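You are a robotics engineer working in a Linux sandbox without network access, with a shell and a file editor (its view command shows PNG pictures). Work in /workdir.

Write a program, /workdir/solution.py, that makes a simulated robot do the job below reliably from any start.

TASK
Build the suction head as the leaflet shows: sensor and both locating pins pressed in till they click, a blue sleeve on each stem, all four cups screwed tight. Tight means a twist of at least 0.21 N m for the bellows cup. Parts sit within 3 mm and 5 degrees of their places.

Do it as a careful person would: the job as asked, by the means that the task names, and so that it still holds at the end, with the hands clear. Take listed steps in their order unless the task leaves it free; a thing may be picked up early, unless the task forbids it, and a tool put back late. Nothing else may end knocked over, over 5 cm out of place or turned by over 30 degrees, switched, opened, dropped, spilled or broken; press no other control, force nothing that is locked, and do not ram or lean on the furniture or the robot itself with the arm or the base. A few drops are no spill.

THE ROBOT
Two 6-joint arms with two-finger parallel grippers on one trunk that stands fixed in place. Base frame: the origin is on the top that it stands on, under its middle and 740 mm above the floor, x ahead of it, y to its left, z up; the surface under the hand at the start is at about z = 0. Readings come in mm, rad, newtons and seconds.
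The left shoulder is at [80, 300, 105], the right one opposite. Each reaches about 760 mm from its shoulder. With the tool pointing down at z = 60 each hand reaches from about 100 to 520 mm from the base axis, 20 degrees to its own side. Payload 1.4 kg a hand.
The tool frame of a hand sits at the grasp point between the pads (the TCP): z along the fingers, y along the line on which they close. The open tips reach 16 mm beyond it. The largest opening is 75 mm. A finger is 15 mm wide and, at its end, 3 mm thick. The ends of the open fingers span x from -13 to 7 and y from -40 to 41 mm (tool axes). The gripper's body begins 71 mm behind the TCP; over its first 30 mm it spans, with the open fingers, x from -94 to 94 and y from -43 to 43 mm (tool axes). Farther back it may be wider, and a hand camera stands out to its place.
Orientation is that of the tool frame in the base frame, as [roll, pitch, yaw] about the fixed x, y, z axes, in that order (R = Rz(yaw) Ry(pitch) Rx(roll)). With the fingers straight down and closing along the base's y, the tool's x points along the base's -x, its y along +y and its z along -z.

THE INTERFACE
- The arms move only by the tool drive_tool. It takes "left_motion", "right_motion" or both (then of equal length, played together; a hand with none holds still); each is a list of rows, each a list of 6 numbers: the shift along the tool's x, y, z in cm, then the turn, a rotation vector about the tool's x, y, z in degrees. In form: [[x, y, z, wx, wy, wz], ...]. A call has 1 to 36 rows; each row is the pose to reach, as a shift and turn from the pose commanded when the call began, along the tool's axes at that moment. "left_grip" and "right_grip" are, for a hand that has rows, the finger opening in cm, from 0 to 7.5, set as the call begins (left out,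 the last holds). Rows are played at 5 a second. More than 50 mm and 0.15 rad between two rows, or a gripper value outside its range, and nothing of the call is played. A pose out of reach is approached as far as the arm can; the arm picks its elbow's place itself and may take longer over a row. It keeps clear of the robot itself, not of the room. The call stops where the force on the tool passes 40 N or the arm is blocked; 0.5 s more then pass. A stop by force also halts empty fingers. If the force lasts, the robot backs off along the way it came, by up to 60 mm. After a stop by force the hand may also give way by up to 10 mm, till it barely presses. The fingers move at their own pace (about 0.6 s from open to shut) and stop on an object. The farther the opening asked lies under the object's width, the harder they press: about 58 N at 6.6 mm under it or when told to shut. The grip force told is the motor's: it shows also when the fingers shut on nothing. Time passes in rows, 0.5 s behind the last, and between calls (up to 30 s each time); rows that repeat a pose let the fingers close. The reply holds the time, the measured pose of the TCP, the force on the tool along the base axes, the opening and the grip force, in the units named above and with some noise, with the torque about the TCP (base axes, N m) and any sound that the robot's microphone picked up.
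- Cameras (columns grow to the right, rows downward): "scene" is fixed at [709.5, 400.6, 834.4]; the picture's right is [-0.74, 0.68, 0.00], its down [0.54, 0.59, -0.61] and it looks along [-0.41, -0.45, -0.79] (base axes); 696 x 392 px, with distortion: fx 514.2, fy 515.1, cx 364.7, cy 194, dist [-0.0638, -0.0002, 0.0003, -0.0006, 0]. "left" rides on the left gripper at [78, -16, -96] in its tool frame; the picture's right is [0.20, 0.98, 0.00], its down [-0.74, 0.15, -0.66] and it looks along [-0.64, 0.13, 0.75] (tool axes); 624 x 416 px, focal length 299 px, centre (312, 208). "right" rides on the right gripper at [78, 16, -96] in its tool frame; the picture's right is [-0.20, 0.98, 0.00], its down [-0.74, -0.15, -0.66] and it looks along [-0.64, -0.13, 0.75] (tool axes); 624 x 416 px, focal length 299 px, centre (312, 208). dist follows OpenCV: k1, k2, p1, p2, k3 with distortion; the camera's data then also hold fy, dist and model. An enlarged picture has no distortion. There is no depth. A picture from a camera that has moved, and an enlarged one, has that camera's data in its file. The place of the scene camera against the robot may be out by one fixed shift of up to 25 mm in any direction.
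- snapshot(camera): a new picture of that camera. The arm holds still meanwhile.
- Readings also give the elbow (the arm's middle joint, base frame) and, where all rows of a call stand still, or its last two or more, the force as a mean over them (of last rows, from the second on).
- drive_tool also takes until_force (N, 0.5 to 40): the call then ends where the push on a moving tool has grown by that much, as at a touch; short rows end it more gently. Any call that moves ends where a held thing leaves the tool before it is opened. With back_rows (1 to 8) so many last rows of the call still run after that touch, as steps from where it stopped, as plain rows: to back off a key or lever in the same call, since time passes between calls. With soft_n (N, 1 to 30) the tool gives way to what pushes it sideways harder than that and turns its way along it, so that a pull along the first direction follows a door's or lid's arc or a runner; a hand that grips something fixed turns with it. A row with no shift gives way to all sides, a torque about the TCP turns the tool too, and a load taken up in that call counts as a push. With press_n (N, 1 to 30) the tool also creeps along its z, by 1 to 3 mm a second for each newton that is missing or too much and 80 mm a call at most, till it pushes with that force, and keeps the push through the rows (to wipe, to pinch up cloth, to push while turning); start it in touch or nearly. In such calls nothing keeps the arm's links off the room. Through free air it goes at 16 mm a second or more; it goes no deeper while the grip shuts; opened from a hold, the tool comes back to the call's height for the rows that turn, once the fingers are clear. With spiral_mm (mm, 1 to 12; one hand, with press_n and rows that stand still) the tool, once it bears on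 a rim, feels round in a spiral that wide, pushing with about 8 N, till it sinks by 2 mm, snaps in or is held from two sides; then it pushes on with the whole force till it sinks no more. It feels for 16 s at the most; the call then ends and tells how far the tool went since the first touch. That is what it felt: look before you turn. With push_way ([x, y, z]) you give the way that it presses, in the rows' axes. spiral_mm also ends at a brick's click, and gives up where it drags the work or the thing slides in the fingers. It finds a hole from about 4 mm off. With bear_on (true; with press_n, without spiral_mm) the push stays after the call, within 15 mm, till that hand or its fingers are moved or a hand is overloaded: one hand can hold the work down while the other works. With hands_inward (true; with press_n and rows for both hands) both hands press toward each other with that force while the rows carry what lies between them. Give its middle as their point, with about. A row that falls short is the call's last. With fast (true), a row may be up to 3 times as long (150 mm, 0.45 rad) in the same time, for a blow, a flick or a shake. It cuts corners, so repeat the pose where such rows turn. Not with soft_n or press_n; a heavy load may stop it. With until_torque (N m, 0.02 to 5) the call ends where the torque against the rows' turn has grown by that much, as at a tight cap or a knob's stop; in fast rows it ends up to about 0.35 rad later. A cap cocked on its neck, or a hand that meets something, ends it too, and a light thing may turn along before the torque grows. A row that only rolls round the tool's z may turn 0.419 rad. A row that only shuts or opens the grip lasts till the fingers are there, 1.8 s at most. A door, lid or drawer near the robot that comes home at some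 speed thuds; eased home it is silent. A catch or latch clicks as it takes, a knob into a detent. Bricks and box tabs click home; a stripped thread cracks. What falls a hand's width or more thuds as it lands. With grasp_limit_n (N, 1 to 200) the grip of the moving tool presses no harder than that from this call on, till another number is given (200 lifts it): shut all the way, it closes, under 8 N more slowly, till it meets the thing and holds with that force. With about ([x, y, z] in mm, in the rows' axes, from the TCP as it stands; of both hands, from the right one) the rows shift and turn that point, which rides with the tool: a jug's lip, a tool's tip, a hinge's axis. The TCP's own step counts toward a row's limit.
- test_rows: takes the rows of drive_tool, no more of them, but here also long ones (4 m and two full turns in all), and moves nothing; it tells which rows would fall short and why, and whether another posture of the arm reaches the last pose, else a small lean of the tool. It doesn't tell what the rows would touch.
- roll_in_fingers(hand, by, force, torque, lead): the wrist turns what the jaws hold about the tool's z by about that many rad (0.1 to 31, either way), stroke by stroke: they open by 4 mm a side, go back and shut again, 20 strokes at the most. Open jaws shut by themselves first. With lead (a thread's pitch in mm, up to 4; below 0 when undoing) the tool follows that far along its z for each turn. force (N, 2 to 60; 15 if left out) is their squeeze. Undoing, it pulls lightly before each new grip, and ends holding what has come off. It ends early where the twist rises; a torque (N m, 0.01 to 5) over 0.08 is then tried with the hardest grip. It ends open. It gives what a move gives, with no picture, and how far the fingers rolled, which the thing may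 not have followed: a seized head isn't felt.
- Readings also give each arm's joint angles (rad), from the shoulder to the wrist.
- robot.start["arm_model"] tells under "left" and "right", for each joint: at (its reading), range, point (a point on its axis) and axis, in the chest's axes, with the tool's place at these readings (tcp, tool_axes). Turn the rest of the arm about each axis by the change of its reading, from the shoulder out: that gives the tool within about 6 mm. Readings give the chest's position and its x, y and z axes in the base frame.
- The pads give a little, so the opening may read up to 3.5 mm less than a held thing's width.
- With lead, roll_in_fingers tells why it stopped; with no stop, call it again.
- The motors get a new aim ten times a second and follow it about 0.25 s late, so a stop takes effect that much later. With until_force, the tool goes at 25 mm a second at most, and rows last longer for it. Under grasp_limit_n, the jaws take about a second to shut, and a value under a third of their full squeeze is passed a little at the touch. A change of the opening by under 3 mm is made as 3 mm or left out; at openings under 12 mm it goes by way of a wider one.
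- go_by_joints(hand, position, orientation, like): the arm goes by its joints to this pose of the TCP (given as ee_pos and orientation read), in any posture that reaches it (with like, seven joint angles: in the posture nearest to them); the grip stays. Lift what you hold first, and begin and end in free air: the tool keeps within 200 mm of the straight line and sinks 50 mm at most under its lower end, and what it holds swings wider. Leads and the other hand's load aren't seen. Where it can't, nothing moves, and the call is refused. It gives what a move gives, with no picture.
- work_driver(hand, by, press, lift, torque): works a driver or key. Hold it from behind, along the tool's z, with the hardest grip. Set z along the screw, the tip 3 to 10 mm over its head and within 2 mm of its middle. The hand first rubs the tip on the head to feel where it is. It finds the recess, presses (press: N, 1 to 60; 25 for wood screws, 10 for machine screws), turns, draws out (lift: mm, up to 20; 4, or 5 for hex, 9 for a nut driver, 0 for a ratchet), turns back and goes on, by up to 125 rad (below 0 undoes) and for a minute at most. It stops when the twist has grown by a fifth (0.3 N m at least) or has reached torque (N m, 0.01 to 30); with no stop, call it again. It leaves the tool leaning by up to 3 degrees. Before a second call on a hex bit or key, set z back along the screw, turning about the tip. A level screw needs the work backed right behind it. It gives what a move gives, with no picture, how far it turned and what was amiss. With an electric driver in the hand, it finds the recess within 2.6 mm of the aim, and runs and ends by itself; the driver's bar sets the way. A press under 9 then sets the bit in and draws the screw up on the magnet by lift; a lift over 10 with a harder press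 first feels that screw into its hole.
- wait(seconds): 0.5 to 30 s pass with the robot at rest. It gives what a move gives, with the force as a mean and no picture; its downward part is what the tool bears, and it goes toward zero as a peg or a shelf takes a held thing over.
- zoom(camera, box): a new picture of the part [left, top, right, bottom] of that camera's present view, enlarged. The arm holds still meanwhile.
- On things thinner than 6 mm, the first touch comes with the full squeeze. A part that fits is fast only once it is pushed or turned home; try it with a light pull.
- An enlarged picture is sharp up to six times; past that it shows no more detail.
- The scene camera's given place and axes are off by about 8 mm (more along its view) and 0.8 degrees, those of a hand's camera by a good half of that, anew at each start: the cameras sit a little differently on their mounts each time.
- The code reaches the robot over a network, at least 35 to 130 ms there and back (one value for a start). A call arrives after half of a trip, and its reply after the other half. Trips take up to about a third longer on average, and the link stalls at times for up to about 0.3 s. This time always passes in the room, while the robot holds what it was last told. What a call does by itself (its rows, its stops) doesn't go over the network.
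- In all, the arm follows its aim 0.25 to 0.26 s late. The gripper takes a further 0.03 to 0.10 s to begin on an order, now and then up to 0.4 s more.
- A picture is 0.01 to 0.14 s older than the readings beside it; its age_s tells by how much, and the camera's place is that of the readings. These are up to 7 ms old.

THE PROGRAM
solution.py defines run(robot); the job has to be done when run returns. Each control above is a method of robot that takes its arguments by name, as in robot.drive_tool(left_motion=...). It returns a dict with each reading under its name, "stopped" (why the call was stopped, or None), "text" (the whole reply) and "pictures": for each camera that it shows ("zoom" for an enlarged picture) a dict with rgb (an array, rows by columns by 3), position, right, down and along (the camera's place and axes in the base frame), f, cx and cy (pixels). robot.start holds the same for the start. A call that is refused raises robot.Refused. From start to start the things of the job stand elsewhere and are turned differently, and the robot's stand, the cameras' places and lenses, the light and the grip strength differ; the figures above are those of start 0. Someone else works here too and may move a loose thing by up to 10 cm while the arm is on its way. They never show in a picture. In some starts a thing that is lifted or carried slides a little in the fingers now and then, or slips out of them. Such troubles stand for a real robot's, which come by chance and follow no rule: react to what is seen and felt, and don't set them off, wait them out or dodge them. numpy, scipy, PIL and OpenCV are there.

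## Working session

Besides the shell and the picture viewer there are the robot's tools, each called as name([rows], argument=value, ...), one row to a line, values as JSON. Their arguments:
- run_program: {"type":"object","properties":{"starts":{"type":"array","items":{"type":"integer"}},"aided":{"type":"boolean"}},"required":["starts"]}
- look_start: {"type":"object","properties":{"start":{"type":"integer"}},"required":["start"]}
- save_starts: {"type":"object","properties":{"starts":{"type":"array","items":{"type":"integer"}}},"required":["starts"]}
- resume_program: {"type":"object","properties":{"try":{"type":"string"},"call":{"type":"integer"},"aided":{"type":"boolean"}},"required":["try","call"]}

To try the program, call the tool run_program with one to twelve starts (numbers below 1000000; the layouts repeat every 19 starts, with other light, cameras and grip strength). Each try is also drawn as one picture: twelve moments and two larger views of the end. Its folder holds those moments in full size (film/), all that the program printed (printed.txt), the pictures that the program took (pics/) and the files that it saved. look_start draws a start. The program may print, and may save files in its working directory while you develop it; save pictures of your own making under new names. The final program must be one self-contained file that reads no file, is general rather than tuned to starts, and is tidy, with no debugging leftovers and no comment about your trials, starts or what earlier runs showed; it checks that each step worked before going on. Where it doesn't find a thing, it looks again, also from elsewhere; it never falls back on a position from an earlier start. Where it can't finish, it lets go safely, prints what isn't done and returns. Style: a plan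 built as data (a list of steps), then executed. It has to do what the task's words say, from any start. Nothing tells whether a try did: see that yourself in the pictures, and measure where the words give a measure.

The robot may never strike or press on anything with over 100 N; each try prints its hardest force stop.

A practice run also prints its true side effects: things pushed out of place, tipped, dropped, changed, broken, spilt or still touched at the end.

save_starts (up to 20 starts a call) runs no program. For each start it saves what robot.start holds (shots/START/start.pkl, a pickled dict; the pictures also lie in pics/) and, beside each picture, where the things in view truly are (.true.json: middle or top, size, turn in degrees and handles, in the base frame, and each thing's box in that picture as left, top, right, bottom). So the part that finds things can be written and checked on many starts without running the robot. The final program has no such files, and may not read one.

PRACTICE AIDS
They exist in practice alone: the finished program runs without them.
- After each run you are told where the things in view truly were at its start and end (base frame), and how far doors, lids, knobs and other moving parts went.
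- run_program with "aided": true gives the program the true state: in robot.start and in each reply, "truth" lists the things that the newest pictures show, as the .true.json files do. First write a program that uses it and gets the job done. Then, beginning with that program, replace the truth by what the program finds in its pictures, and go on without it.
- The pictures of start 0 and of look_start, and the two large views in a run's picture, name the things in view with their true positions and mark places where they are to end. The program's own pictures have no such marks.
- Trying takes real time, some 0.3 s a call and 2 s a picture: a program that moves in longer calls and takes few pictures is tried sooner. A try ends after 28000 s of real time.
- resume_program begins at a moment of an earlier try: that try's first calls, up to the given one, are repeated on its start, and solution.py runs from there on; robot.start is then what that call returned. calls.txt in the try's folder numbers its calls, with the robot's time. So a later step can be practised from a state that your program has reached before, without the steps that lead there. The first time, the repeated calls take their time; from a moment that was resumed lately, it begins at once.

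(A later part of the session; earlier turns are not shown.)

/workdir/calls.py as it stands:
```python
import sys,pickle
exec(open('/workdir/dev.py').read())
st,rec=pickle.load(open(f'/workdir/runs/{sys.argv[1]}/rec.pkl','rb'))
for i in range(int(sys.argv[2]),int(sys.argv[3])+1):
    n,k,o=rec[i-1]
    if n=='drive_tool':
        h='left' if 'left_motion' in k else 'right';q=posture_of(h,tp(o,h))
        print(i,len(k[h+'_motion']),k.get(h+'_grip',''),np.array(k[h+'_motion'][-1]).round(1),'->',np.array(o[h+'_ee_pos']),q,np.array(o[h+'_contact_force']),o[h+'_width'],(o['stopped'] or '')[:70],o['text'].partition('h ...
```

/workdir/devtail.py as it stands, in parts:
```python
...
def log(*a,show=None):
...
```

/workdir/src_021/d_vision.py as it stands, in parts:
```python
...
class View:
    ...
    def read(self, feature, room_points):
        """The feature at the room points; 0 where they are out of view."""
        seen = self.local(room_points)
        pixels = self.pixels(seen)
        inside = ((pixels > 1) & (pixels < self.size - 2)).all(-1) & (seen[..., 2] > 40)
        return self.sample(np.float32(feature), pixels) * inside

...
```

run_program(starts=[1,2,3,6,9,17])

```text
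start 1: the program ran to its end; ended at 720 s after 452 calls; force stops 0; side effects: none; picture: runs/023_start1/film.png
truly, at the start (base frame, mm): spacer sleeve middle [245.0, -185.0, 11.0], turned -81.0 degrees; spacer sleeve middle [172.0, -136.0, 11.0], turned -111.0 degrees; spacer sleeve middle [320.0, -530.0, 11.0], turned -102.0 degrees; spacer sleeve middle [255.0, -426.0, 11.0], turned -53.0 degrees; bellows cup middle [366.0, -139.0, 19.0], turned 153.0 degrees; bellows cup middle [379.0, 14.0, 19.0], turned 179.0 degrees; bellows cup middle [177.0, -436.0, 19.0], turned -159.0 degrees; bellows cup middle [211.0, -547.0, 19.0], turned 164.0 degrees; locating pin middle [418.0, -363.0, 37.0], turned 162.0 degrees; locating pin middle [384.0, -468.0, 37.0], turned 162.0 degrees; part sensor middle [401.0, -416.0, 36.0], turned 162.0 degrees; pin holder middle [401.0, -416.0, 10.0], turned -108.0 degrees
truly, at the end (base frame, mm): spacer sleeve middle [245.0, -185.0, 11.0], turned -81.0 degrees; spacer sleeve middle [172.0, -136.0, 11.0], turned -111.0 degrees; spacer sleeve middle [320.0, -530.0, 11.0], turned -102.0 degrees; spacer sleeve middle [255.0, -426.0, 11.0], turned -53.0 degrees; bellows cup middle [366.0, -139.0, 19.0], turned 153.0 degrees; bellows cup middle [379.0, 14.0, 19.0], turned 179.0 degrees; bellows cup middle [177.0, -436.0, 19.0], turned -159.0 degrees; bellows cup middle [211.0, -547.0, 19.0], turned 164.0 degrees; locating pin middle [276.0, -290.0, 75.0], turned -22.0 degrees; locating pin middle [318.0, -365.0, 9.0], turned -29.0 degrees; part sensor middle [318.0, -290.0, 74.0], turned -163.0 degrees; pin holder middle [401.0, -416.0, 10.0], turned -108.0 degrees
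.    0.] [(0.43, 24, 125, 90), (0.39, 27, 115, 90), (0.38, 13, 13, 90), (0.38, 23, 304, 90)] #29
! recognised locating pin [ 192. -680.    0.] [(0.38, 13, 16, 90), (0.36, 13, 21, 90), (0.36, 27, 197, 90), (0.35, 28, 197, 90)] #30
! recognised locating pin [ 179. -635.   -0.] [(0.38, 13, 17, 90), (0.38, 26, 115, 90), (0.37, 26, 115, 90), (0.36, 28, 197, 90)] #31
! recognised locating pin [ 130. -366.   -0.] [(0.83, 15, 296, 90), (0.75, 6, 143, 90), (0.67, 14, 11, 90), (0.65, 11, 340, 90)] #32
! recognised locating pin [ 518. -455.   -0.] [(0.8, 8, 129, 90), (0.76, 22, 26, 90), (0.75, 3, 307, 90), (0.72, 13, 152, 90)] #33
! recognised locating pin [-17.  98.   0.] [(0.55, 17, 34, 90), (0.53, 17, 35, 90), (0.5, 16, 37, 90), (0.5, 20, 88, 90)] #34
! recognised locating pin [  0. 104.   0.] [(0.64, 16, 93, 90), (0.57, 17, 12, 90), (0.56, 23, 323, 90), (0.56, 15, 22, 90)] #35
! recognised locating pin [ 4. 50.  0.] [(0.67, 6, 37, 90), (0.67, 4, 54, 90), (0.64, 9, 69, 90), (0.53, 8, 215, 90)] #36
! recognised locating pin [-14.  90.  -0.] [(0.48, 16, 68, 90), (0.47, 19, 88, 90), (0.44, 30, 288, 90), (0.39, 20, 219, 90)] #37
! recognised locating pin [ 164. -651.   -0.] [(0.51, 23, 112, 90), (0.43, 9, 20, 90), (0.38, 9, 28, 90), (0.33, 13, 91, 90)] #38
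! recognised locating pin [ 161. -644.   -0.] [(0.57, 23, 112, 90), (0.55, 24, 112, 90), (0.5, 23, 292, 90), (0.41, 26, 291, 90)] #39
! recognised locating pin [ 128. -356.   -0.] [(0.83, 5, 324, 90), (0.73, 8, 53, 90), (0.71, 5, 144, 90), (0.58, 37, 273, 90)] #40
! recognised locating pin [ 319. -367.   -0.] [(0.65, 65, 61, 90), (0.59, 63, 61, 90), (0.53, 38, 241, 90), (0.47, 47, 196, 90)] #41
SETBACK locating pin (0, 42) no locating pin is to be found within reach
SETBACK locating pin (0, 42) no locating pin is to be found within reach
SETBACK locating pin (0, 42) no locating pin is to be found within reach
SETBACK locating pin (0, 42) no locating pin is to be found within reach
SETBACK locating pin (0, 42) no locating pin is to be found within reach
SETBACK locating pin (0, 42) no locating pin is to be found within reach
SETBACK locating pin (0, 42) no locating pin is to be found within reach
SETBACK locating pin (0, 42) no locating pin is to be found within reach
SETBACK locating pin (0, 42) no locating pin is to be found within reach
SETBACK locating pin (0, 42) no locating pin is to be found within reach
Stopped: no locating pin is to be found within reach. Not done: press locating pin 2 in.
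cpu 140 calls 452

start 2: the program ran to its end; ended at 630 s after 364 calls; force stops 0; side effects: none; picture: runs/023_start2/film.png
truly, at the start (base frame, mm): spacer sleeve middle [222.0, -119.0, 11.0], turned -46.0 degrees; spacer sleeve middle [286.0, -8.0, 11.0], turned -46.0 degrees; spacer sleeve middle [368.0, -359.0, 11.0], turned -51.0 degrees; spacer sleeve middle [434.0, -344.0, 11.0], turned -47.0 degrees; bellows cup middle [200.0, 16.0, 19.0], turned -150.0 degrees; bellows cup middle [415.0, -467.0, 19.0], turned -100.0 degrees; bellows cup middle [570.0, -404.0, 19.0], turned -159.0 degrees; locating pin middle [490.0, -239.0, 37.0], turned -133.0 degrees; locating pin middle [570.0, -313.0, 37.0], turned -133.0 degrees; part sensor middle [530.0, -276.0, 36.0], turned -133.0 degrees; leaflet middle [490.0, 12.0, 133.0], turned -49.0 degrees
truly, at the end (base frame, mm): spacer sleeve middle [222.0, -119.0, 11.0], turned -46.0 degrees; spacer sleeve middle [286.0, -8.0, 11.0], turned -46.0 degrees; spacer sleeve middle [368.0, -359.0, 11.0], turned -51.0 degrees; spacer sleeve middle [434.0, -344.0, 11.0], turned -47.0 degrees; bellows cup middle [65.0, -66.0, 19.0], turned -127.0 degrees; bellows cup middle [200.0, 16.0, 19.0], turned -150.0 degrees; bellows cup middle [415.0, -467.0, 19.0], turned -100.0 degrees; bellows cup middle [570.0, -404.0, 19.0], turned -159.0 degrees; locating pin middle [490.0, -239.0, 37.0], turned -133.0 degrees; locating pin middle [570.0, -313.0, 37.0], turned -133.0 degrees; part sensor middle [520.0, -258.0, 48.0], turned -124.0 degrees; leaflet middle [490.0, 12.0, 133.0], turned -49.0 degrees
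3, 46, 206, 90), (0.42, 40, 46, 90), (0.41, 43, 206, 90)] #73
! recognised sensor [ 530. -228.    0.] [(0.38, 69, 71, 90), (0.37, 53, 185, 90), (0.36, 60, 133, 90), (0.35, 59, 312, 90)] #74
! recognised sensor [ 695. -394.    0.] [(0.35, 23, 136, 90), (0.35, 52, 41, 90), (0.34, 33, 231, 90), (0.33, 54, 182, 90)] #75
! recognised sensor [ 644. -371.    1.] [(0.35, 33, 318, 90), (0.34, 35, 233, 90), (0.33, 30, 196, 90), (0.33, 28, 138, 90)] #76
! recognised sensor [ 510. -188.    0.] [(0.4, 68, 312, 90), (0.39, 65, 132, 90), (0.35, 50, 185, 90), (0.34, 61, 237, 90)] #77
! recognised sensor [ 660. -387.    1.] [(0.37, 62, 132, 90), (0.37, 46, 263, 90), (0.35, 64, 309, 90), (0.35, 48, 105, 90)] #78
! recognised sensor [ 510. -188.    0.] [(0.39, 66, 312, 90), (0.38, 63, 133, 90), (0.37, 67, 67, 90), (0.35, 50, 185, 90)] #79
! recognised sensor [ 515. -194.   -0.] [(0.37, 63, 312, 90), (0.37, 67, 71, 90), (0.36, 60, 132, 90), (0.36, 51, 185, 90)] #80
! recognised sensor [ 230. -224.    0.] [(0.63, 22, 329, 90), (0.59, 27, 105, 90), (0.58, 28, 285, 90), (0.53, 23, 327, 90)] #81
! recognised sensor [ 518. -197.   -0.] [(0.38, 63, 133, 90), (0.36, 62, 312, 90), (0.36, 58, 342, 90), (0.35, 50, 185, 90)] #82
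! recognised sensor [ 619. -224.    0.] [(0.38, 65, 143, 90), (0.35, 63, 323, 90), (0.33, 56, 198, 90), (0.32, 53, 121, 90)] #83
! recognised sensor [ 580. -232.   -1.] [(0.47, 73, 282, 90), (0.47, 74, 102, 90), (0.46, 69, 286, 90), (0.38, 65, 193, 90)] #84
! recognised sensor [ 587. -240.    0.] [(0.4, 65, 286, 90), (0.35, 57, 106, 90), (0.33, 57, 245, 90), (0.33, 55, 121, 90)] #85
! recognised sensor [ 518. -197.   -0.] [(0.41, 65, 133, 90), (0.41, 66, 312, 90), (0.4, 56, 185, 90), (0.37, 68, 67, 90)] #86
! recognised sensor [ 626. -260.   -0.] [(0.44, 47, 270, 90), (0.42, 37, 90, 90), (0.42, 36, 231, 90), (0.38, 31, 50, 90)] #87
! recognised sensor [ 646. -267.   -0.] [(0.38, 40, 274, 90), (0.38, 34, 93, 90), (0.37, 42, 151, 90), (0.36, 33, 79, 90)] #88
! recognised sensor [ 581. -260.    0.] [(0.59, 63, 270, 90), (0.49, 46, 90, 90), (0.42, 36, 228, 90), (0.41, 46, 281, 90)] #89
SETBACK sensor (0, 0) no sensor is to be found within reach
SETBACK sensor (0, 0) no sensor is to be found within reach
SETBACK sensor (0, 0) no sensor is to be found within reach
SETBACK sensor (0, 0) no sensor is to be found within reach
Stopped: no sensor is to be found within reach. Not done: press the sensor in, press locating pin 1 in, press locating pin 2 in.
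cpu 168 calls 364

start 3: the program ran to its end; ended at 595 s after 358 calls; force stops 0; side effects: none; picture: runs/023_start3/film.png
truly, at the start (base frame, mm): spacer sleeve middle [232.0, 283.0, 11.0], turned -150.0 degrees; spacer sleeve middle [436.0, 216.0, 11.0], turned -102.0 degrees; spacer sleeve middle [79.0, -10.0, 11.0], turned -109.0 degrees; spacer sleeve middle [188.0, 51.0, 11.0], turned -109.0 degrees; bellows cup middle [309.0, 311.0, 19.0], turned 148.0 degrees; bellows cup middle [454.0, 311.0, 19.0], turned 109.0 degrees; bellows cup middle [60.0, -147.0, 19.0], turned 116.0 degrees; bellows cup middle [93.0, -92.0, 19.0], turned 131.0 degrees; locating pin middle [298.0, -79.0, 37.0], turned 125.0 degrees; locating pin middle [208.0, -142.0, 37.0], turned 125.0 degrees; part sensor middle [253.0, -111.0, 36.0], turned 125.0 degrees; pin holder middle [253.0, -111.0, 10.0], turned -145.0 degrees; leaflet middle [578.0, 48.0, 133.0], turned -123.0 degrees
truly, at the end (base frame, mm): spacer sleeve middle [232.0, 283.0, 11.0], turned -150.0 degrees; spacer sleeve middle [436.0, 216.0, 11.0], turned -102.0 degrees; spacer sleeve middle [79.0, -10.0, 11.0], turned -109.0 degrees; spacer sleeve middle [188.0, 51.0, 11.0], turned -109.0 degrees; bellows cup middle [309.0, 311.0, 19.0], turned 148.0 degrees; bellows cup middle [60.0, -147.0, 19.0], turned 116.0 degrees; bellows cup middle [93.0, -92.0, 19.0], turned 131.0 degrees; locating pin middle [299.0, -79.0, 37.0], turned 124.0 degrees; locating pin middle [273.0, 94.0, 75.0], turned -104.0 degrees; part sensor middle [303.0, 65.0, 74.0], turned -139.0 degrees; pin holder middle [253.0, -111.0, 10.0], turned -145.0 degrees; leaflet middle [578.0, 48.0, 133.0],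 turned -123.0 degrees
ocating pin [254. 479.   0.] [(0.02, 1, 256, 90), (0.02, 1, 70, 90), (0.01, 1, -1, 90), (0.01, 1, 225, 90)] #78
SETBACK locating pin (0, 42) the locating pin is not as it was
! recognised locating pin [249. 475.  -0.] [(0.79, 15, 20, 90), (0.65, 48, 96, 90), (0.63, 46, 97, 90), (0.61, 19, 137, 90)] #79
! recognised locating pin [257. 486.  -0.] [(0.02, 1, 281, 90), (0.0, 0, 0, 0), (0.0, 0, 3, 90), (0.0, 0, 14, 90)] #82
SETBACK locating pin (0, 42) the locating pin is not as it was
! recognised locating pin [249. 476.   0.] [(0.67, 22, 138, 90), (0.65, 47, 96, 90), (0.64, 35, 0, 0), (0.62, 18, -12, 90)] #83
! recognised locating pin [256. 483.   0.] [(0.02, 1, 279, 90), (0.02, 1, 73, 90), (0.01, 1, 106, 90), (0.01, 1, 148, 90)] #86
SETBACK locating pin (0, 42) the locating pin is not as it was
! recognised locating pin [249. 474.  -0.] [(0.71, 12, 19, 90), (0.65, 47, 95, 90), (0.63, 19, 138, 90), (0.61, 40, 277, 90)] #87
! recognised locating pin [251. 481.  -0.] [(0.06, 4, 72, 90), (0.03, 2, 288, 90), (0.02, 1, 280, 90), (0.01, 1, 107, 90)] #90
SETBACK locating pin (0, 42) the locating pin is not as it was
! recognised locating pin [250. 475.   0.] [(0.69, 11, 133, 90), (0.67, 48, 97, 90), (0.66, 48, 97, 90), (0.65, 13, 20, 90)] #91
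! recognised locating pin [256. 492.  -0.] [(0.02, 2, 218, 90), (0.02, 2, 123, 90), (0.02, 1, 284, 90), (0.02, 1, 280, 90)] #94
SETBACK locating pin (0, 42) the locating pin is not as it was
! recognised locating pin [249. 473.   0.] [(0.7, 21, -12, 90), (0.68, 50, 96, 90), (0.68, 50, 96, 90), (0.66, 19, 138, 90)] #95
! recognised locating pin [256. 483.  -0.] [(0.02, 1, 283, 90), (0.02, 1, 280, 90), (0.01, 1, 107, 90), (0.01, 1, 228, 90)] #98
SETBACK locating pin (0, 42) the locating pin is not as it was
! recognised locating pin [250. 470.  -0.] [(0.88, 15, 131, 90), (0.68, 49, 96, 90), (0.68, 49, 96, 90), (0.55, 11, 19, 90)] #99
! recognised locating pin [257. 478.   0.] [(0.02, 1, 282, 90), (0.01, 1, 160, 90), (0.01, 1, 36, 90), (0.01, 1, 230, 90)] #102
SETBACK locating pin (0, 42) the locating pin is not as it was
! recognised locating pin [249. 476.  -0.] [(0.68, 13, 20, 90), (0.66, 49, 96, 90), (0.66, 23, 341, 90), (0.64, 47, 97, 90)] #103
! recognised locating pin [252. 490.   0.] [(0.08, 4, 255, 90), (0.03, 3, 329, 90), (0.02, 1, 74, 90), (0.02, 1, 93, 90)] #106
SETBACK locating pin (0, 42) the locating pin is not as it was
Stopped: the locating pin is not as it was. Not done: press locating pin 2 in.
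cpu 83 calls 358

start 6: the program ran to its end; ended at 533 s after 291 calls; force stops 0; side effects: none; picture: runs/023_start6/film.png
truly, at the start (base frame, mm): spacer sleeve middle [273.0, -99.0, 11.0], turned -34.0 degrees; spacer sleeve middle [360.0, -63.0, 11.0], turned -21.0 degrees; spacer sleeve middle [377.0, -381.0, 11.0], turned -45.0 degrees; spacer sleeve middle [445.0, -405.0, 11.0], turned -19.0 degrees; bellows cup middle [231.0, 4.0, 19.0], turned -97.0 degrees; bellows cup middle [70.0, -73.0, 19.0], turned -151.0 degrees; bellows cup middle [463.0, -456.0, 19.0], turned -140.0 degrees; bellows cup middle [525.0, -422.0, 19.0], turned -144.0 degrees; locating pin middle [520.0, -202.0, 37.0], turned -134.0 degrees; locating pin middle [599.0, -279.0, 37.0], turned -134.0 degrees; part sensor middle [559.0, -241.0, 36.0], turned -134.0 degrees; pin holder middle [559.0, -241.0, 10.0], turned -44.0 degrees; leaflet middle [503.0, 33.0, 133.0], turned -47.0 degrees
truly, at the end (base frame, mm): spacer sleeve middle [273.0, -99.0, 11.0], turned -34.0 degrees; spacer sleeve middle [360.0, -63.0, 11.0], turned -21.0 degrees; spacer sleeve middle [377.0, -381.0, 11.0], turned -45.0 degrees; spacer sleeve middle [445.0, -405.0, 11.0], turned -19.0 degrees; bellows cup middle [231.0, 4.0, 19.0], turned -97.0 degrees; bellows cup middle [70.0, -73.0, 19.0], turned -151.0 degrees; bellows cup middle [463.0, -456.0, 19.0], turned -140.0 degrees; bellows cup middle [525.0, -422.0, 19.0], turned -144.0 degrees; locating pin middle [520.0, -202.0, 37.0], turned -134.0 degrees; locating pin middle [599.0, -279.0, 37.0], turned -134.0 degrees; part sensor middle [559.0, -241.0, 36.0], turned -134.0 degrees; leaflet middle [503.0, 33.0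, 133.0], turned -47.0 degrees; pin holder middle [559.0, -241.0, 10.0], turned -44.0 degrees
ensor [ 607. -242.   -0.] [(0.41, 72, 176, 90), (0.39, 52, 274, 90), (0.37, 47, 82, 90), (0.35, 57, 125, 90)] #46
! recognised sensor [ 750. -430.   -0.] [(0.44, 4, 0, 0), (0.44, 7, 55, 90), (0.31, 9, 91, 90), (0.3, 22, 305, 90)] #47
! recognised sensor [ 585. -336.   -0.] [(0.51, 29, 185, 90), (0.45, 35, 36, 90), (0.45, 33, 206, 90), (0.45, 33, 207, 90)] #48
! recognised sensor [ 581. -334.    0.] [(0.46, 36, 240, 90), (0.45, 52, 337, 90), (0.45, 36, 247, 90), (0.45, 34, 220, 90)] #49
! recognised sensor [ 50. -19.  -0.] [(0.6, 29, 20, 90), (0.57, 29, 200, 90), (0.56, 22, 178, 90), (0.54, 33, 273, 90)] #50
! recognised sensor [ 609. -253.    0.] [(0.39, 68, 87, 90), (0.39, 68, 176, 90), (0.36, 62, 83, 90), (0.35, 65, -4, 90)] #51
! recognised sensor [ 48. -20.  -0.] [(0.56, 27, 20, 90), (0.56, 32, 0, 0), (0.53, 27, 200, 90), (0.51, 24, 1, 90)] #52
! recognised sensor [ 620. -241.    0.] [(0.38, 69, 0, 0), (0.37, 67, 311, 90), (0.36, 67, -4, 90), (0.35, 62, 176, 90)] #53
! recognised sensor [ 352. -260.    0.] [(0.89, 8, 241, 90), (0.83, 15, 69, 90), (0.74, 37, 173, 90), (0.59, 17, 245, 90)] #54
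! recognised sensor [ 627. -235.    1.] [(0.32, 47, 286, 90), (0.3, 36, 316, 90), (0.29, 28, 136, 90), (0.28, 30, 136, 90)] #55
! recognised sensor [ 659. -213.   -0.] [(0.21, 25, 315, 90), (0.21, 25, 317, 90), (0.2, 27, 87, 90), (0.18, 20, 271, 90)] #56
! recognised sensor [ 608. -235.   -1.] [(0.33, 24, 136, 90), (0.31, 28, 316, 90), (0.29, 46, 105, 90), (0.28, 32, 136, 90)] #57
! recognised sensor [ 363. -443.   -0.] [(0.58, 19, 80, 90), (0.52, 33, 265, 90), (0.51, 43, 170, 90), (0.47, 15, 75, 90)] #58
! recognised sensor [ 370. -437.   -1.] [(0.2, 32, 0, 0), (0.13, 17, 95, 90), (0.11, 19, 282, 90), (0.11, 18, 274, 90)] #61
SETBACK sensor (0, 0) the sensor is not as it was
! recognised sensor [ 554. -300.   -0.] [(0.5, 15, 266, 90), (0.47, 34, 240, 90), (0.46, 32, 60, 90), (0.43, 25, 212, 90)] #62
! recognised sensor [ 333. -228.   -0.] [(0.86, 18, 57, 90), (0.82, 9, 157, 90), (0.79, 15, 238, 90), (0.68, 15, 342, 90)] #63
! recognised sensor [ 30. -25.   0.] [(0.67, 40, 4, 90), (0.67, 32, 272, 90), (0.58, 34, 0, 0), (0.56, 32, 181, 90)] #64
SETBACK sensor (0, 0) no sensor is to be found within reach
SETBACK sensor (0, 0) no sensor is to be found within reach
SETBACK sensor (0, 0) no sensor is to be found within reach
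Stopped: no sensor is to be found within reach. Not done: press the sensor in, press locating pin 1 in, press locating pin 2 in.
cpu 166 calls 291

start 9: the program ran to its end; ended at 899 s after 530 calls; force stops 0; side effects: none; picture: runs/023_start9/film.png
truly, at the start (base frame, mm): spacer sleeve middle [226.0, -154.0, 11.0], turned -63.0 degrees; spacer sleeve middle [322.0, -45.0, 11.0], turned -62.0 degrees; spacer sleeve middle [443.0, -289.0, 11.0], turned -78.0 degrees; spacer sleeve middle [417.0, -380.0, 11.0], turned -83.0 degrees; bellows cup middle [247.0, -29.0, 19.0], turned -117.0 degrees; bellows cup middle [128.0, 9.0, 19.0], turned -170.0 degrees; bellows cup middle [553.0, -417.0, 19.0], turned -129.0 degrees; locating pin middle [509.0, -256.0, 37.0], turned -140.0 degrees; locating pin middle [580.0, -340.0, 37.0], turned -140.0 degrees; part sensor middle [544.0, -298.0, 36.0], turned -140.0 degrees; leaflet middle [586.0, -51.0, 133.0], turned -41.0 degrees
truly, at the end (base frame, mm): spacer sleeve middle [226.0, -154.0, 11.0], turned -63.0 degrees; spacer sleeve middle [322.0, -45.0, 11.0], turned -62.0 degrees; spacer sleeve middle [443.0, -289.0, 11.0], turned -78.0 degrees; spacer sleeve middle [417.0, -380.0, 11.0], turned -83.0 degrees; bellows cup middle [247.0, -29.0, 19.0], turned -117.0 degrees; bellows cup middle [128.0, 9.0, 19.0], turned -170.0 degrees; bellows cup middle [456.0, -435.0, 19.0], turned -163.0 degrees; bellows cup middle [553.0, -417.0, 19.0], turned -129.0 degrees; locating pin middle [509.0, -256.0, 37.0], turned -140.0 degrees; part sensor middle [464.0, -241.0, 23.0], turned -136.0 degrees; leaflet middle [586.0, -51.0, 133.0], turned -41.0 degrees
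 170, 90), (0.55, 29, 120, 90)] #65
! recognised sensor [18. 38. -0.] [(0.77, 20, 212, 90), (0.68, 19, 31, 90), (0.57, 37, 119, 90), (0.53, 24, 0, 0)] #66
! recognised sensor [ 510. -483.    0.] [(0.35, 45, 176, 90), (0.34, 26, 261, 90), (0.34, 26, 268, 90), (0.33, 29, 80, 90)] #67
! recognised sensor [54. 10. -0.] [(0.45, 28, 0, 90), (0.44, 31, 22, 90), (0.42, 38, 88, 90), (0.39, 29, 138, 90)] #68
! recognised sensor [ 593. -481.   -0.] [(0.5, 11, 206, 90), (0.35, 44, 183, 90), (0.33, 43, 183, 90), (0.32, 51, 3, 90)] #69
! recognised sensor [385.  11.   0.] [(0.46, 34, 41, 90), (0.45, 28, 221, 90), (0.44, 52, 319, 90), (0.43, 71, 141, 90)] #70
! recognised sensor [18. 38. -0.] [(0.8, 20, 212, 90), (0.71, 20, 32, 90), (0.56, 25, 0, 0), (0.54, 22, 56, 90)] #77
! recognised sensor [54. 10. -0.] [(0.55, 21, 261, 90), (0.44, 32, 23, 90), (0.44, 31, 31, 90), (0.4, 17, 353, 90)] #78
! recognised sensor [103.  15.   0.] [(0.57, 35, 203, 90), (0.56, 33, 23, 90), (0.48, 35, 270, 90), (0.43, 31, 211, 90)] #79
! recognised sensor [18. 38. -0.] [(0.69, 18, 212, 90), (0.64, 18, 31, 90), (0.54, 25, 0, 0), (0.53, 27, 171, 90)] #80
! recognised sensor [18. 38. -0.] [(0.68, 19, 31, 90), (0.56, 29, 172, 90), (0.53, 24, 0, 0), (0.46, 29, 87, 90)] #81
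! recognised sensor [54. 10. -0.] [(0.53, 19, 173, 90), (0.5, 19, 260, 90), (0.47, 34, 22, 90), (0.43, 32, 201, 90)] #82
! recognised sensor [109.  10.  -0.] [(0.47, 27, 23, 90), (0.46, 28, 203, 90), (0.45, 33, 270, 90), (0.41, 29, 289, 90)] #83
! recognised sensor [18. 38. -0.] [(0.69, 18, 212, 90), (0.63, 32, 121, 90), (0.62, 18, 32, 90), (0.57, 26, 0, 0)] #84
! recognised sensor [ 432. -177.   57.] [(0.5, 12, 267, 90), (0.39, 48, 212, 90), (0.38, 23, 253, 90), (0.38, 41, 43, 90)] #85
! recognised sensor [ 455. -228.    0.] [(0.51, 46, 302, 90), (0.45, 34, 119, 90), (0.38, 36, 212, 90), (0.36, 38, 103, 90)] #86
SETBACK sensor (0, 0) no sensor is to be found within reach
SETBACK sensor (0, 0) no sensor is to be found within reach
SETBACK sensor (0, 0) no sensor is to be found within reach
SETBACK sensor (0, 0) no sensor is to be found within reach
SETBACK sensor (0, 0) no sensor is to be found within reach
SETBACK sensor (0, 0) no sensor is to be found within reach
SETBACK sensor (0, 0) no sensor is to be found within reach
SETBACK sensor (0, 0) no sensor is to be found within reach
Stopped: no sensor is to be found within reach. Not done: press the sensor in, press locating pin 1 in, press locating pin 2 in.
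cpu 220 calls 530

start 17: the program ran to its end; ended at 176 s after 97 calls; force stops 0; side effects: none; picture: runs/023_start17/film.png
truly, at the start (base frame, mm): spacer sleeve middle [404.0, 0.0, 11.0], turned -57.0 degrees; spacer sleeve middle [277.0, -118.0, 11.0], turned -121.0 degrees; spacer sleeve middle [229.0, -436.0, 11.0], turned -127.0 degrees; spacer sleeve middle [295.0, -363.0, 11.0], turned -62.0 degrees; bellows cup middle [166.0, -113.0, 19.0], turned -141.0 degrees; bellows cup middle [339.0, 28.0, 19.0], turned -163.0 degrees; bellows cup middle [293.0, -493.0, 19.0], turned 166.0 degrees; bellows cup middle [421.0, -391.0, 19.0], turned 173.0 degrees; locating pin middle [502.0, -442.0, 37.0], turned 173.0 degrees; locating pin middle [489.0, -551.0, 37.0], turned 173.0 degrees; part sensor middle [495.0, -496.0, 36.0], turned 173.0 degrees; pin holder middle [495.0, -496.0, 10.0], turned -97.0 degrees; leaflet middle [582.0, -66.0, 133.0], turned -92.0 degrees
truly, at the end (base frame, mm): spacer sleeve middle [404.0, 0.0, 11.0], turned -57.0 degrees; spacer sleeve middle [277.0, -118.0, 11.0], turned -121.0 degrees; spacer sleeve middle [229.0, -436.0, 11.0], turned -127.0 degrees; spacer sleeve middle [295.0, -363.0, 11.0], turned -62.0 degrees; bellows cup middle [166.0, -113.0, 19.0], turned -141.0 degrees; bellows cup middle [339.0, 28.0, 19.0], turned -163.0 degrees; bellows cup middle [293.0, -493.0, 19.0], turned 166.0 degrees; bellows cup middle [421.0, -391.0, 19.0], turned 173.0 degrees; locating pin middle [502.0, -442.0, 37.0], turned 173.0 degrees; locating pin middle [489.0, -551.0, 37.0], turned 173.0 degrees; part sensor middle [156.0, 39.0, 12.0], turned -16.0 degrees; pin holder middle [496.0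, -496.0, 10.0], turned -97.0 degrees
! DROP sensor [ 485. -371.  102.] 0.00 : thud
SETBACK sensor (0, 0) dropped
lost 0.00 [131.49 116.99  44.13] : thud
! recognised sensor [ 604. -392.   -1.] [(0.74, 128, 171, 90), (0.72, 126, 171, 90), (0.42, 77, 349, 90), (0.38, 69, -4, 90)] #11
! set down [157.24  39.97   0.  ] heading 74 tip -90
! slid [ 0.2  -0.14  2.05] [ 0.59 -0.11] 0.65 0.66 #15
SETBACK sensor (0, 0) the left hand's camera does not make out the plate
SETBACK sensor (0, 0) the left hand's camera does not make out the plate
SETBACK sensor (0, 0) the left hand's camera does not make out the plate
SETBACK sensor (0, 0) the left hand's camera does not make out the plate
SETBACK sensor (0, 0) the left hand's camera does not make out the plate
SETBACK sensor (0, 0) the left hand's camera does not make out the plate
SETBACK sensor (0, 0) the left hand's camera does not make out the plate
SETBACK sensor (0, 0) the left hand's camera does not make out the plate
SETBACK sensor (0, 0) the left hand's camera does not make out the plate
Stopped: the left hand's camera does not make out the plate. Not done: press the sensor in, press locating pin 1 in, press locating pin 2 in.
cpu 23 calls 97
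```

```bash
cd /workdir && grep -l '^\[[0-9]*\] lost' runs/0[12]*/log.txt; grep -n -B6 -A3 '\] lost' runs/019_start13/log.txt | cut -c1-250; grep -h -B3 'leaves\|left the\|slipped' runs/01[5-9]*/calls.txt runs/02[01]*/calls.txt | cut -c1-200 | head -20;  for s in 1 2 3 6 9; do echo $s; grep -E 'DROP|checked|set down' runs/023_start$s/log.txt | cut -c1-120; done
```

```text
runs/019_start13/log.txt
runs/023_start1/log.txt
runs/023_start17/log.txt
runs/023_start2/log.txt
runs/023_start3/log.txt
runs/023_start6/log.txt
runs/023_start9/log.txt
87-[129]   part sleeve [ 306.93 -381.29    0.  ] 0.00 [ 0.79 -0.3   0.41 -0.  ] 0.91 203 #43
88-[134]   part sleeve [ 307.72 -381.59    0.41] 0.00 [-0.45 -0.5   0.32 -0.  ] 0.87 193 #44
89-[134]   poised [-0.88  1.11 -1.59]
90-[135]   down [ 0.88 -0.98  1.02] [-0.3  0.4  0.4]
91-[136]   closed 19.60 [0.  0.2 2.6]
92-[138] SETBACK sleeve (-68, -36) the right arm stopped: stopped in row 8 (right hand): the held thing left the tool; the commanded pose is now the measured one
93:[139] lost 0.00 [ 88.71 -47.23  43.5 ] : snap: thud
94-[145] ! recognised sleeve [ 498. -495.   -0.] [(0.81, 77, 16, 90), (0.79, 75, 16, 90), (0.74, 84, 196, 90), (0.74, 84, 196, 90)] #45
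95-[147] sleeve right [ 505. -327.    0.] lean 0 tip 0 slant 0 heading -76 cost 1.96
96-[150]   part sleeve [ 504.98 -327.23    0.  ] 0.00 [-2.24  0.41  1.79 -0.  ] 0.82 182 #46
1
[35] ! DROP sensor [ 403. -416.   24.] 22.40 
[60] checked sensor -1.09
[77] ! DROP locating pin [ 357. -414.   96.] 0.00 : snap
[168] checked locating pin -0.82
2
[46] ! DROP sensor [ 520. -257.   91.] 0.00 
3
[48] ! DROP sensor [ 251. -108.   25.] 22.30 
[57] ! set down [155.35 -73.05   0.  ] heading 103 tip 0
[109] checked sensor -0.80
[124] ! DROP locating pin [296. -79.  76.] 0.00 : snap
[201] checked locating pin 1.33
6
[37] ! DROP sensor [ 562. -240.   64.] 0.00 
9
[59] ! DROP sensor [ 466. -244.  124.] 0.00 : thud
```

```bash
cd /workdir && cat > q21.py <<'EOF'
import glob,re
# real slides: first grip sighting after each take
for f in sorted(glob.glob('runs/0[12][0-9]_*/log.txt')):
    if f[5:8] not in ('018','019','020','021'):continue
    L=open(f).read().split('\n');out=[];n=0
    for i,l in enumerate(L):
        m=re.match(r'\[\d+\] (sensor|locating pin|sleeve|cup) (left|right) ',l)
        if m: kind=m[1][:3]
        if '  closed' in l:
            n+=1
            for k in L[i+1:i+4]:
                if ' grip ' in k and '|' in k:
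                    v=[float(x) for x in re.findall(r'\[([^\]]*)\]',k)[3].split()]
                    if abs(v[2])>1.8 and v[2]<0 and abs(v[0])<1.5: out.append(f'{n}{kind}{v[2]:.1f}')
                    break
    print(f[5:-8],n,*out,sum('] lost' in l for l in L) or '',end=' | ')
EOF
python q21.py
```

```text
018_start0 2  | 018_start10 12  | 018_start12 0  | 018_start13 0  | 018_start14 6  | 018_start2 11  | 018_start3 11  | 018_start4 12  | 018_start5 11 2loc-14.9  | 018_start6 11  | 019_start0 2 2loc-4.7  | 019_start12 5  | 019_start13 14 1 | 019_start14 11  | 019_start5 6  | 020_start0 11 2loc-3.1  | 020_start11 11  | 020_start12 0  | 020_start15 11  | 020_start16 11  | 020_start18 11  | 020_start20 11 11cup-5.4  | 020_start26 11  | 020_start28 11  | 020_start36 11 8cup-3.3  | 020_start5 11  | 020_start8 11  | 021_start12 11  | 021_start19 11  | 021_start21 4  | 021_start22 11  | 021_start23 12  | 021_start25 11 3loc-3.6  | 021_start27 11 3loc-2.4  | 021_start29 11  | 021_start31 11 10cup-4.5  | 021_start32 11  | 021_start33 11 1sen-3.7  | 021_start35 11  | 
```

```bash
cd /workdir && cat > q21.py <<'EOF'
import glob,re
for f in sorted(glob.glob('runs/0[12][0-9]_*/log.txt')):
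    if f[5:8] not in ('018','019','020','021'):continue
    L=open(f).read().split('\n');prev=None;j=0
    for i,l in enumerate(L):
        m=re.match(r'\[\d+\] (sensor|locating pin|sleeve|cup) (left|right) ',l)
        if m: kind=m[1][:3]
        if '  closed' in l: j=0;prev=0
        if '! slid' in l: prev=0
        if ' grip ' in l and '|' in l:
            j+=1;z=float(re.findall(r'\[([^\]]*)\]',l)[3].split()[2])
            if abs(z-prev)>1.9: print(f[5:-8],kind,j,round(z-prev,1),end=' | ')
            prev=z
EOF
python q21.py; echo; cat t3.py; python calls.py 019_start13 136 139
```

```text
018_start0 sen 3 2.1 | 018_start0 sen 4 -2.1 | 018_start5 loc 1 -14.9 | 018_start5 sle 3 -4.2 | 018_start6 sen 3 3.5 | 019_start0 loc 1 -4.7 | 019_start13 sle 3 -2.7 | 019_start14 sen 4 3.7 | 020_start0 loc 1 -3.1 | 020_start20 cup 1 -5.4 | 020_start26 sen 2 -2.5 | 020_start36 cup 1 -3.3 | 021_start23 sen 2 2.9 | 021_start25 sen 3 -2.0 | 021_start25 sen 4 2.1 | 021_start25 loc 1 -3.6 | 021_start27 loc 1 -2.4 | 021_start27 cup 2 -3.4 | 021_start31 cup 1 -4.5 | 021_start33 sen 1 -3.7 | 
from dev import *
from maps import things
import time,types
def world(s):
    d=pickle.load(open(f'shots/{s}/start.pkl','rb'));J=Job(types.SimpleNamespace(start=d));B=J.bench
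    v=View(d['pictures']['scene']);J.block_robot(v,J.arms,5);B.find_plate(v,Colours(v));T={(t['name'],tuple(np.round(np.array(t['centre'])/8))):t for t in things(s)+things(s+19)}.values();B.doubt=0
    for t in T:
        k={'spacer sleeve':SLEEVES,'bellows cup':CUPS}.get(t['name'])
        if k and all(norm(p.spot[:2]-t['centre'][:2])>15 for p in B.parts):B.parts.append(Part(k,np.r_[t['centre'][:2],0.],5))
    pins=[np.array(t['centre']) for t in T if t['name']=='locating pin'];sen=[np.array(t['centre']) for t in T if t['name']=='part sensor'][0]
    B.set_holder(flat_pose(*sen[:2],bearing(pins[0]-sen),20),1)
    e=[t for t in T if t['name']=='leaflet']
    if e: sh=np.r_[np.array(e[0]['centre'][:2])-B.leaflet[:2,3],0];B.leaflet=shifted(B.leaflet,sh);B.plate=shifted(B.plate,sh*.8)
    B.set_walls(np.vstack([a.balls() for a in J.arms]));J.homes={a:J.find_home(a) for a in J.arms}
    for a in J.arms:a.read=J.homes[a]
    main=min(J.arms,key=lambda a:norm(B.plate[:3,3]-BASES[a.hand]));main.sightings=[1]
    return J,B,main
if __name__=='__main__':
  for s in [int(a) for a in sys.argv[1:]] or range(19):
    J,B,main=world(s);o=[];t0=time.time()
    for st in PLAN[1:]:
        g=J.choose(st)
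        if not g:o.append('NONE' if any(p.kind is st.kind for p in B.parts) else '-')
        else:
            c,h,sp=J.best_heading(g.arm,st,g.grip);g.arm.sightings=[1]
            o.append(f"{g.arm.hand[0]}{lean_of(g.grip)/DEG:.0f}"+(f's{g.slant}' if g.slant else '')+f":{g.cost:.0f}/{c:.0f}"+(f'({sp/DEG:.0f})' if sp else ''));B.parts.remove(g.part)
        B.built[st.key]=st.kind.home
    print(s,' '.join(o),f'{time.time()-t0:.0f}s',flush=True)
136 3 0.0 [0. 0. 0. 0. 0. 0.] -> [ 309.2 -379.4   23.5] [-0.3   0.27  1.95  1.   -0.03 -0.05] [0.  0.2 2.6] 19.6  
137 11  [ 0.3  0.  -8.6 -0.2 -1.6  0.6] -> [ 310.4 -378.1  101.7] [-0.29  0.19  1.72  1.29 -0.03 -0.06] [ 0.6  0.6 -0.6] 19.6  
138 16  [  9.1  18.   -3.8   1.9   0.6 -61.1] -> [ 315.7 -268.3  153.7] [ 0.1   0.13  1.58  1.45  0.01 -0.09] [-0.4  0.3 -0.7] 0.0 stopped in row 8 (right hand): the held thing left the tool; the comma : thud
139 2  [0. 0. 0. 0. 0. 0.] -> [ 316.  -268.5  153.5] [ 0.1   0.13  1.58  1.45  0.01 -0.09] [0.3 0.6 0. ] 0.0  
```

```bash
cd /workdir && wc -l src/*.py && cat build.py && cat dv.py && cat dv3.py && cat dv4.py && cat devtail.py
```

```text
    91 src/a_base.py
   113 src/b_shapes.py
    79 src/c_things.py
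   205 src/d_vision.py
   183 src/e_reach.py
   331 src/f_bench.py
   249 src/g_arm.py
   374 src/h_work.py
   344 src/i_job.py
   301 src/j_fit.py
    40 src/k_run.py
  2310 total
import glob,sys
src=''.join(open(f).read() for f in sorted(glob.glob('/workdir/src/*.py')))
if sys.argv[1:]==['final']: src=''.join(l for l in src.splitlines(True) if '#DEV' not in l)
else: src+=open('/workdir/devtail.py').read()+''.join(open(f).read() for f in sys.argv[1:])
open('/workdir/solution.py','w').write(src)
run=spied(run)
QUIET[0]=True
QUIET[0]=True
KINDS=DROPKINDS
_drive=Arm.drive;ST={}
def drive(self,aims,opening=None,**o):
    if 'rng' not in ST:
        ST['rng']=np.random.default_rng(int(abs(self.robot.start['pictures']['scene']['position'][0])*100)+SEED);ST['todo']=list(KINDS);ST['part']=None
    r=ST['rng']
    if self.held is not None and self.held is not ST['part']:
        ST['part']=self.held;ST['left']=None
        if self.held.kind.name in ST['todo']:
            ST['todo'].remove(self.held.kind.name);ST['left']=r.uniform(5,260)
    if self.held is not None and ST.get('left') is not None and opening is None:
        P=np.array([tool_of(self.hand,a)[:3,3] for a in [self.aim]+list(aims)]);d=np.cumsum(norm(np.diff(P,axis=0)))
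        near=len(aims)<6 and self.tool[2,3]>75 and ST['left']<1e9 and ST.get('moved',0)>100
        if d[-1]>ST['left'] or near:
            k=min(int(np.searchsorted(d,ST['left'])),len(aims)-1);ST['left']=None;ST['moved']=0
            _drive(self,list(aims[:k+1]));_drive(self,[aims[k]]*3,self.width+8);_drive(self,[aims[k]]*4,0)
            log('! DROP',self.held.kind.name,(self.tool@self.grip)[:3,3].round(),self.width,self.heard)
            raise Stop('dropped')
        ST['left']-=d[-1];ST['moved']=ST.get('moved',0)+d[-1]
    return _drive(self,aims,opening,**o)
Arm.drive=drive
run=spied(run)
DROPKINDS=["sensor","locating pin"];SEED=0
del PLAN[4:]

import time,pickle,traceback
np.set_printoptions(precision=2, suppress=True, linewidth=200)
DUMP={};LOG=[];SHOWN=[0];QUIET=[False];CALLS=[0]
def log(*a,show=None):
    s=' '.join(f'{x:.2f}' if isinstance(x,(float,np.floating)) else str(x) for x in a)
    if show is not None:
        views,shape,fit=show;SHOWN[0]+=1;s+=f' #{SHOWN[0]}';ims=[]
        for v in views:
            im=cv2.resize((255*(v.rgb/255.)**.7).astype(np.uint8),None,fx=1.5,fy=1.5,interpolation=cv2.INTER_CUBIC)
            P,T=shape.edges(inverse(fit.place)[:3,3]);px,n,ok=v.outline(fit.place,P,T)
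            for u,k in zip((px+.5)*1.5-.5,ok):
                if abs(u).max()<5000: cv2.circle(im,(int(u[0]*16),int(u[1]*16)),8,(0,255,0) if k else (255,0,0),-1,cv2.LINE_AA,4)
            ims.append(im)
        cv2.imwrite(f'f{SHOWN[0]:03}.jpg',np.hstack(ims)[...,::-1],[1,85])
    LOG.append(f'[{CALLS[0]}] '+s)
    if not QUIET[0] or s.startswith(('SETBACK','lost','!')): print(s[:150])
class Spy:
    def __init__(s,r): s.r=r;s.start=r.start;s.Refused=r.Refused;s.rec=[]
    def __getattr__(s,n):
        def f(**k):
            CALLS[0]+=1;o=getattr(s.r,n)(**k);s.rec.append((n,k,o));return o
        return f
def spied(main):
    def run(robot):
        spy=Spy(robot);t0=time.process_time()
        try: main(spy)
        except Exception: print(traceback.format_exc()[-900:]);LOG.append(traceback.format_exc())
        print('cpu',round(time.process_time()-t0),'calls',CALLS[0])
        open('log.txt','w').write('\n'.join(LOG));pickle.dump((robot.start,spy.rec),open('rec.pkl','wb'));pickle.dump(DUMP,open('dump.pkl','wb'))
    return run
```

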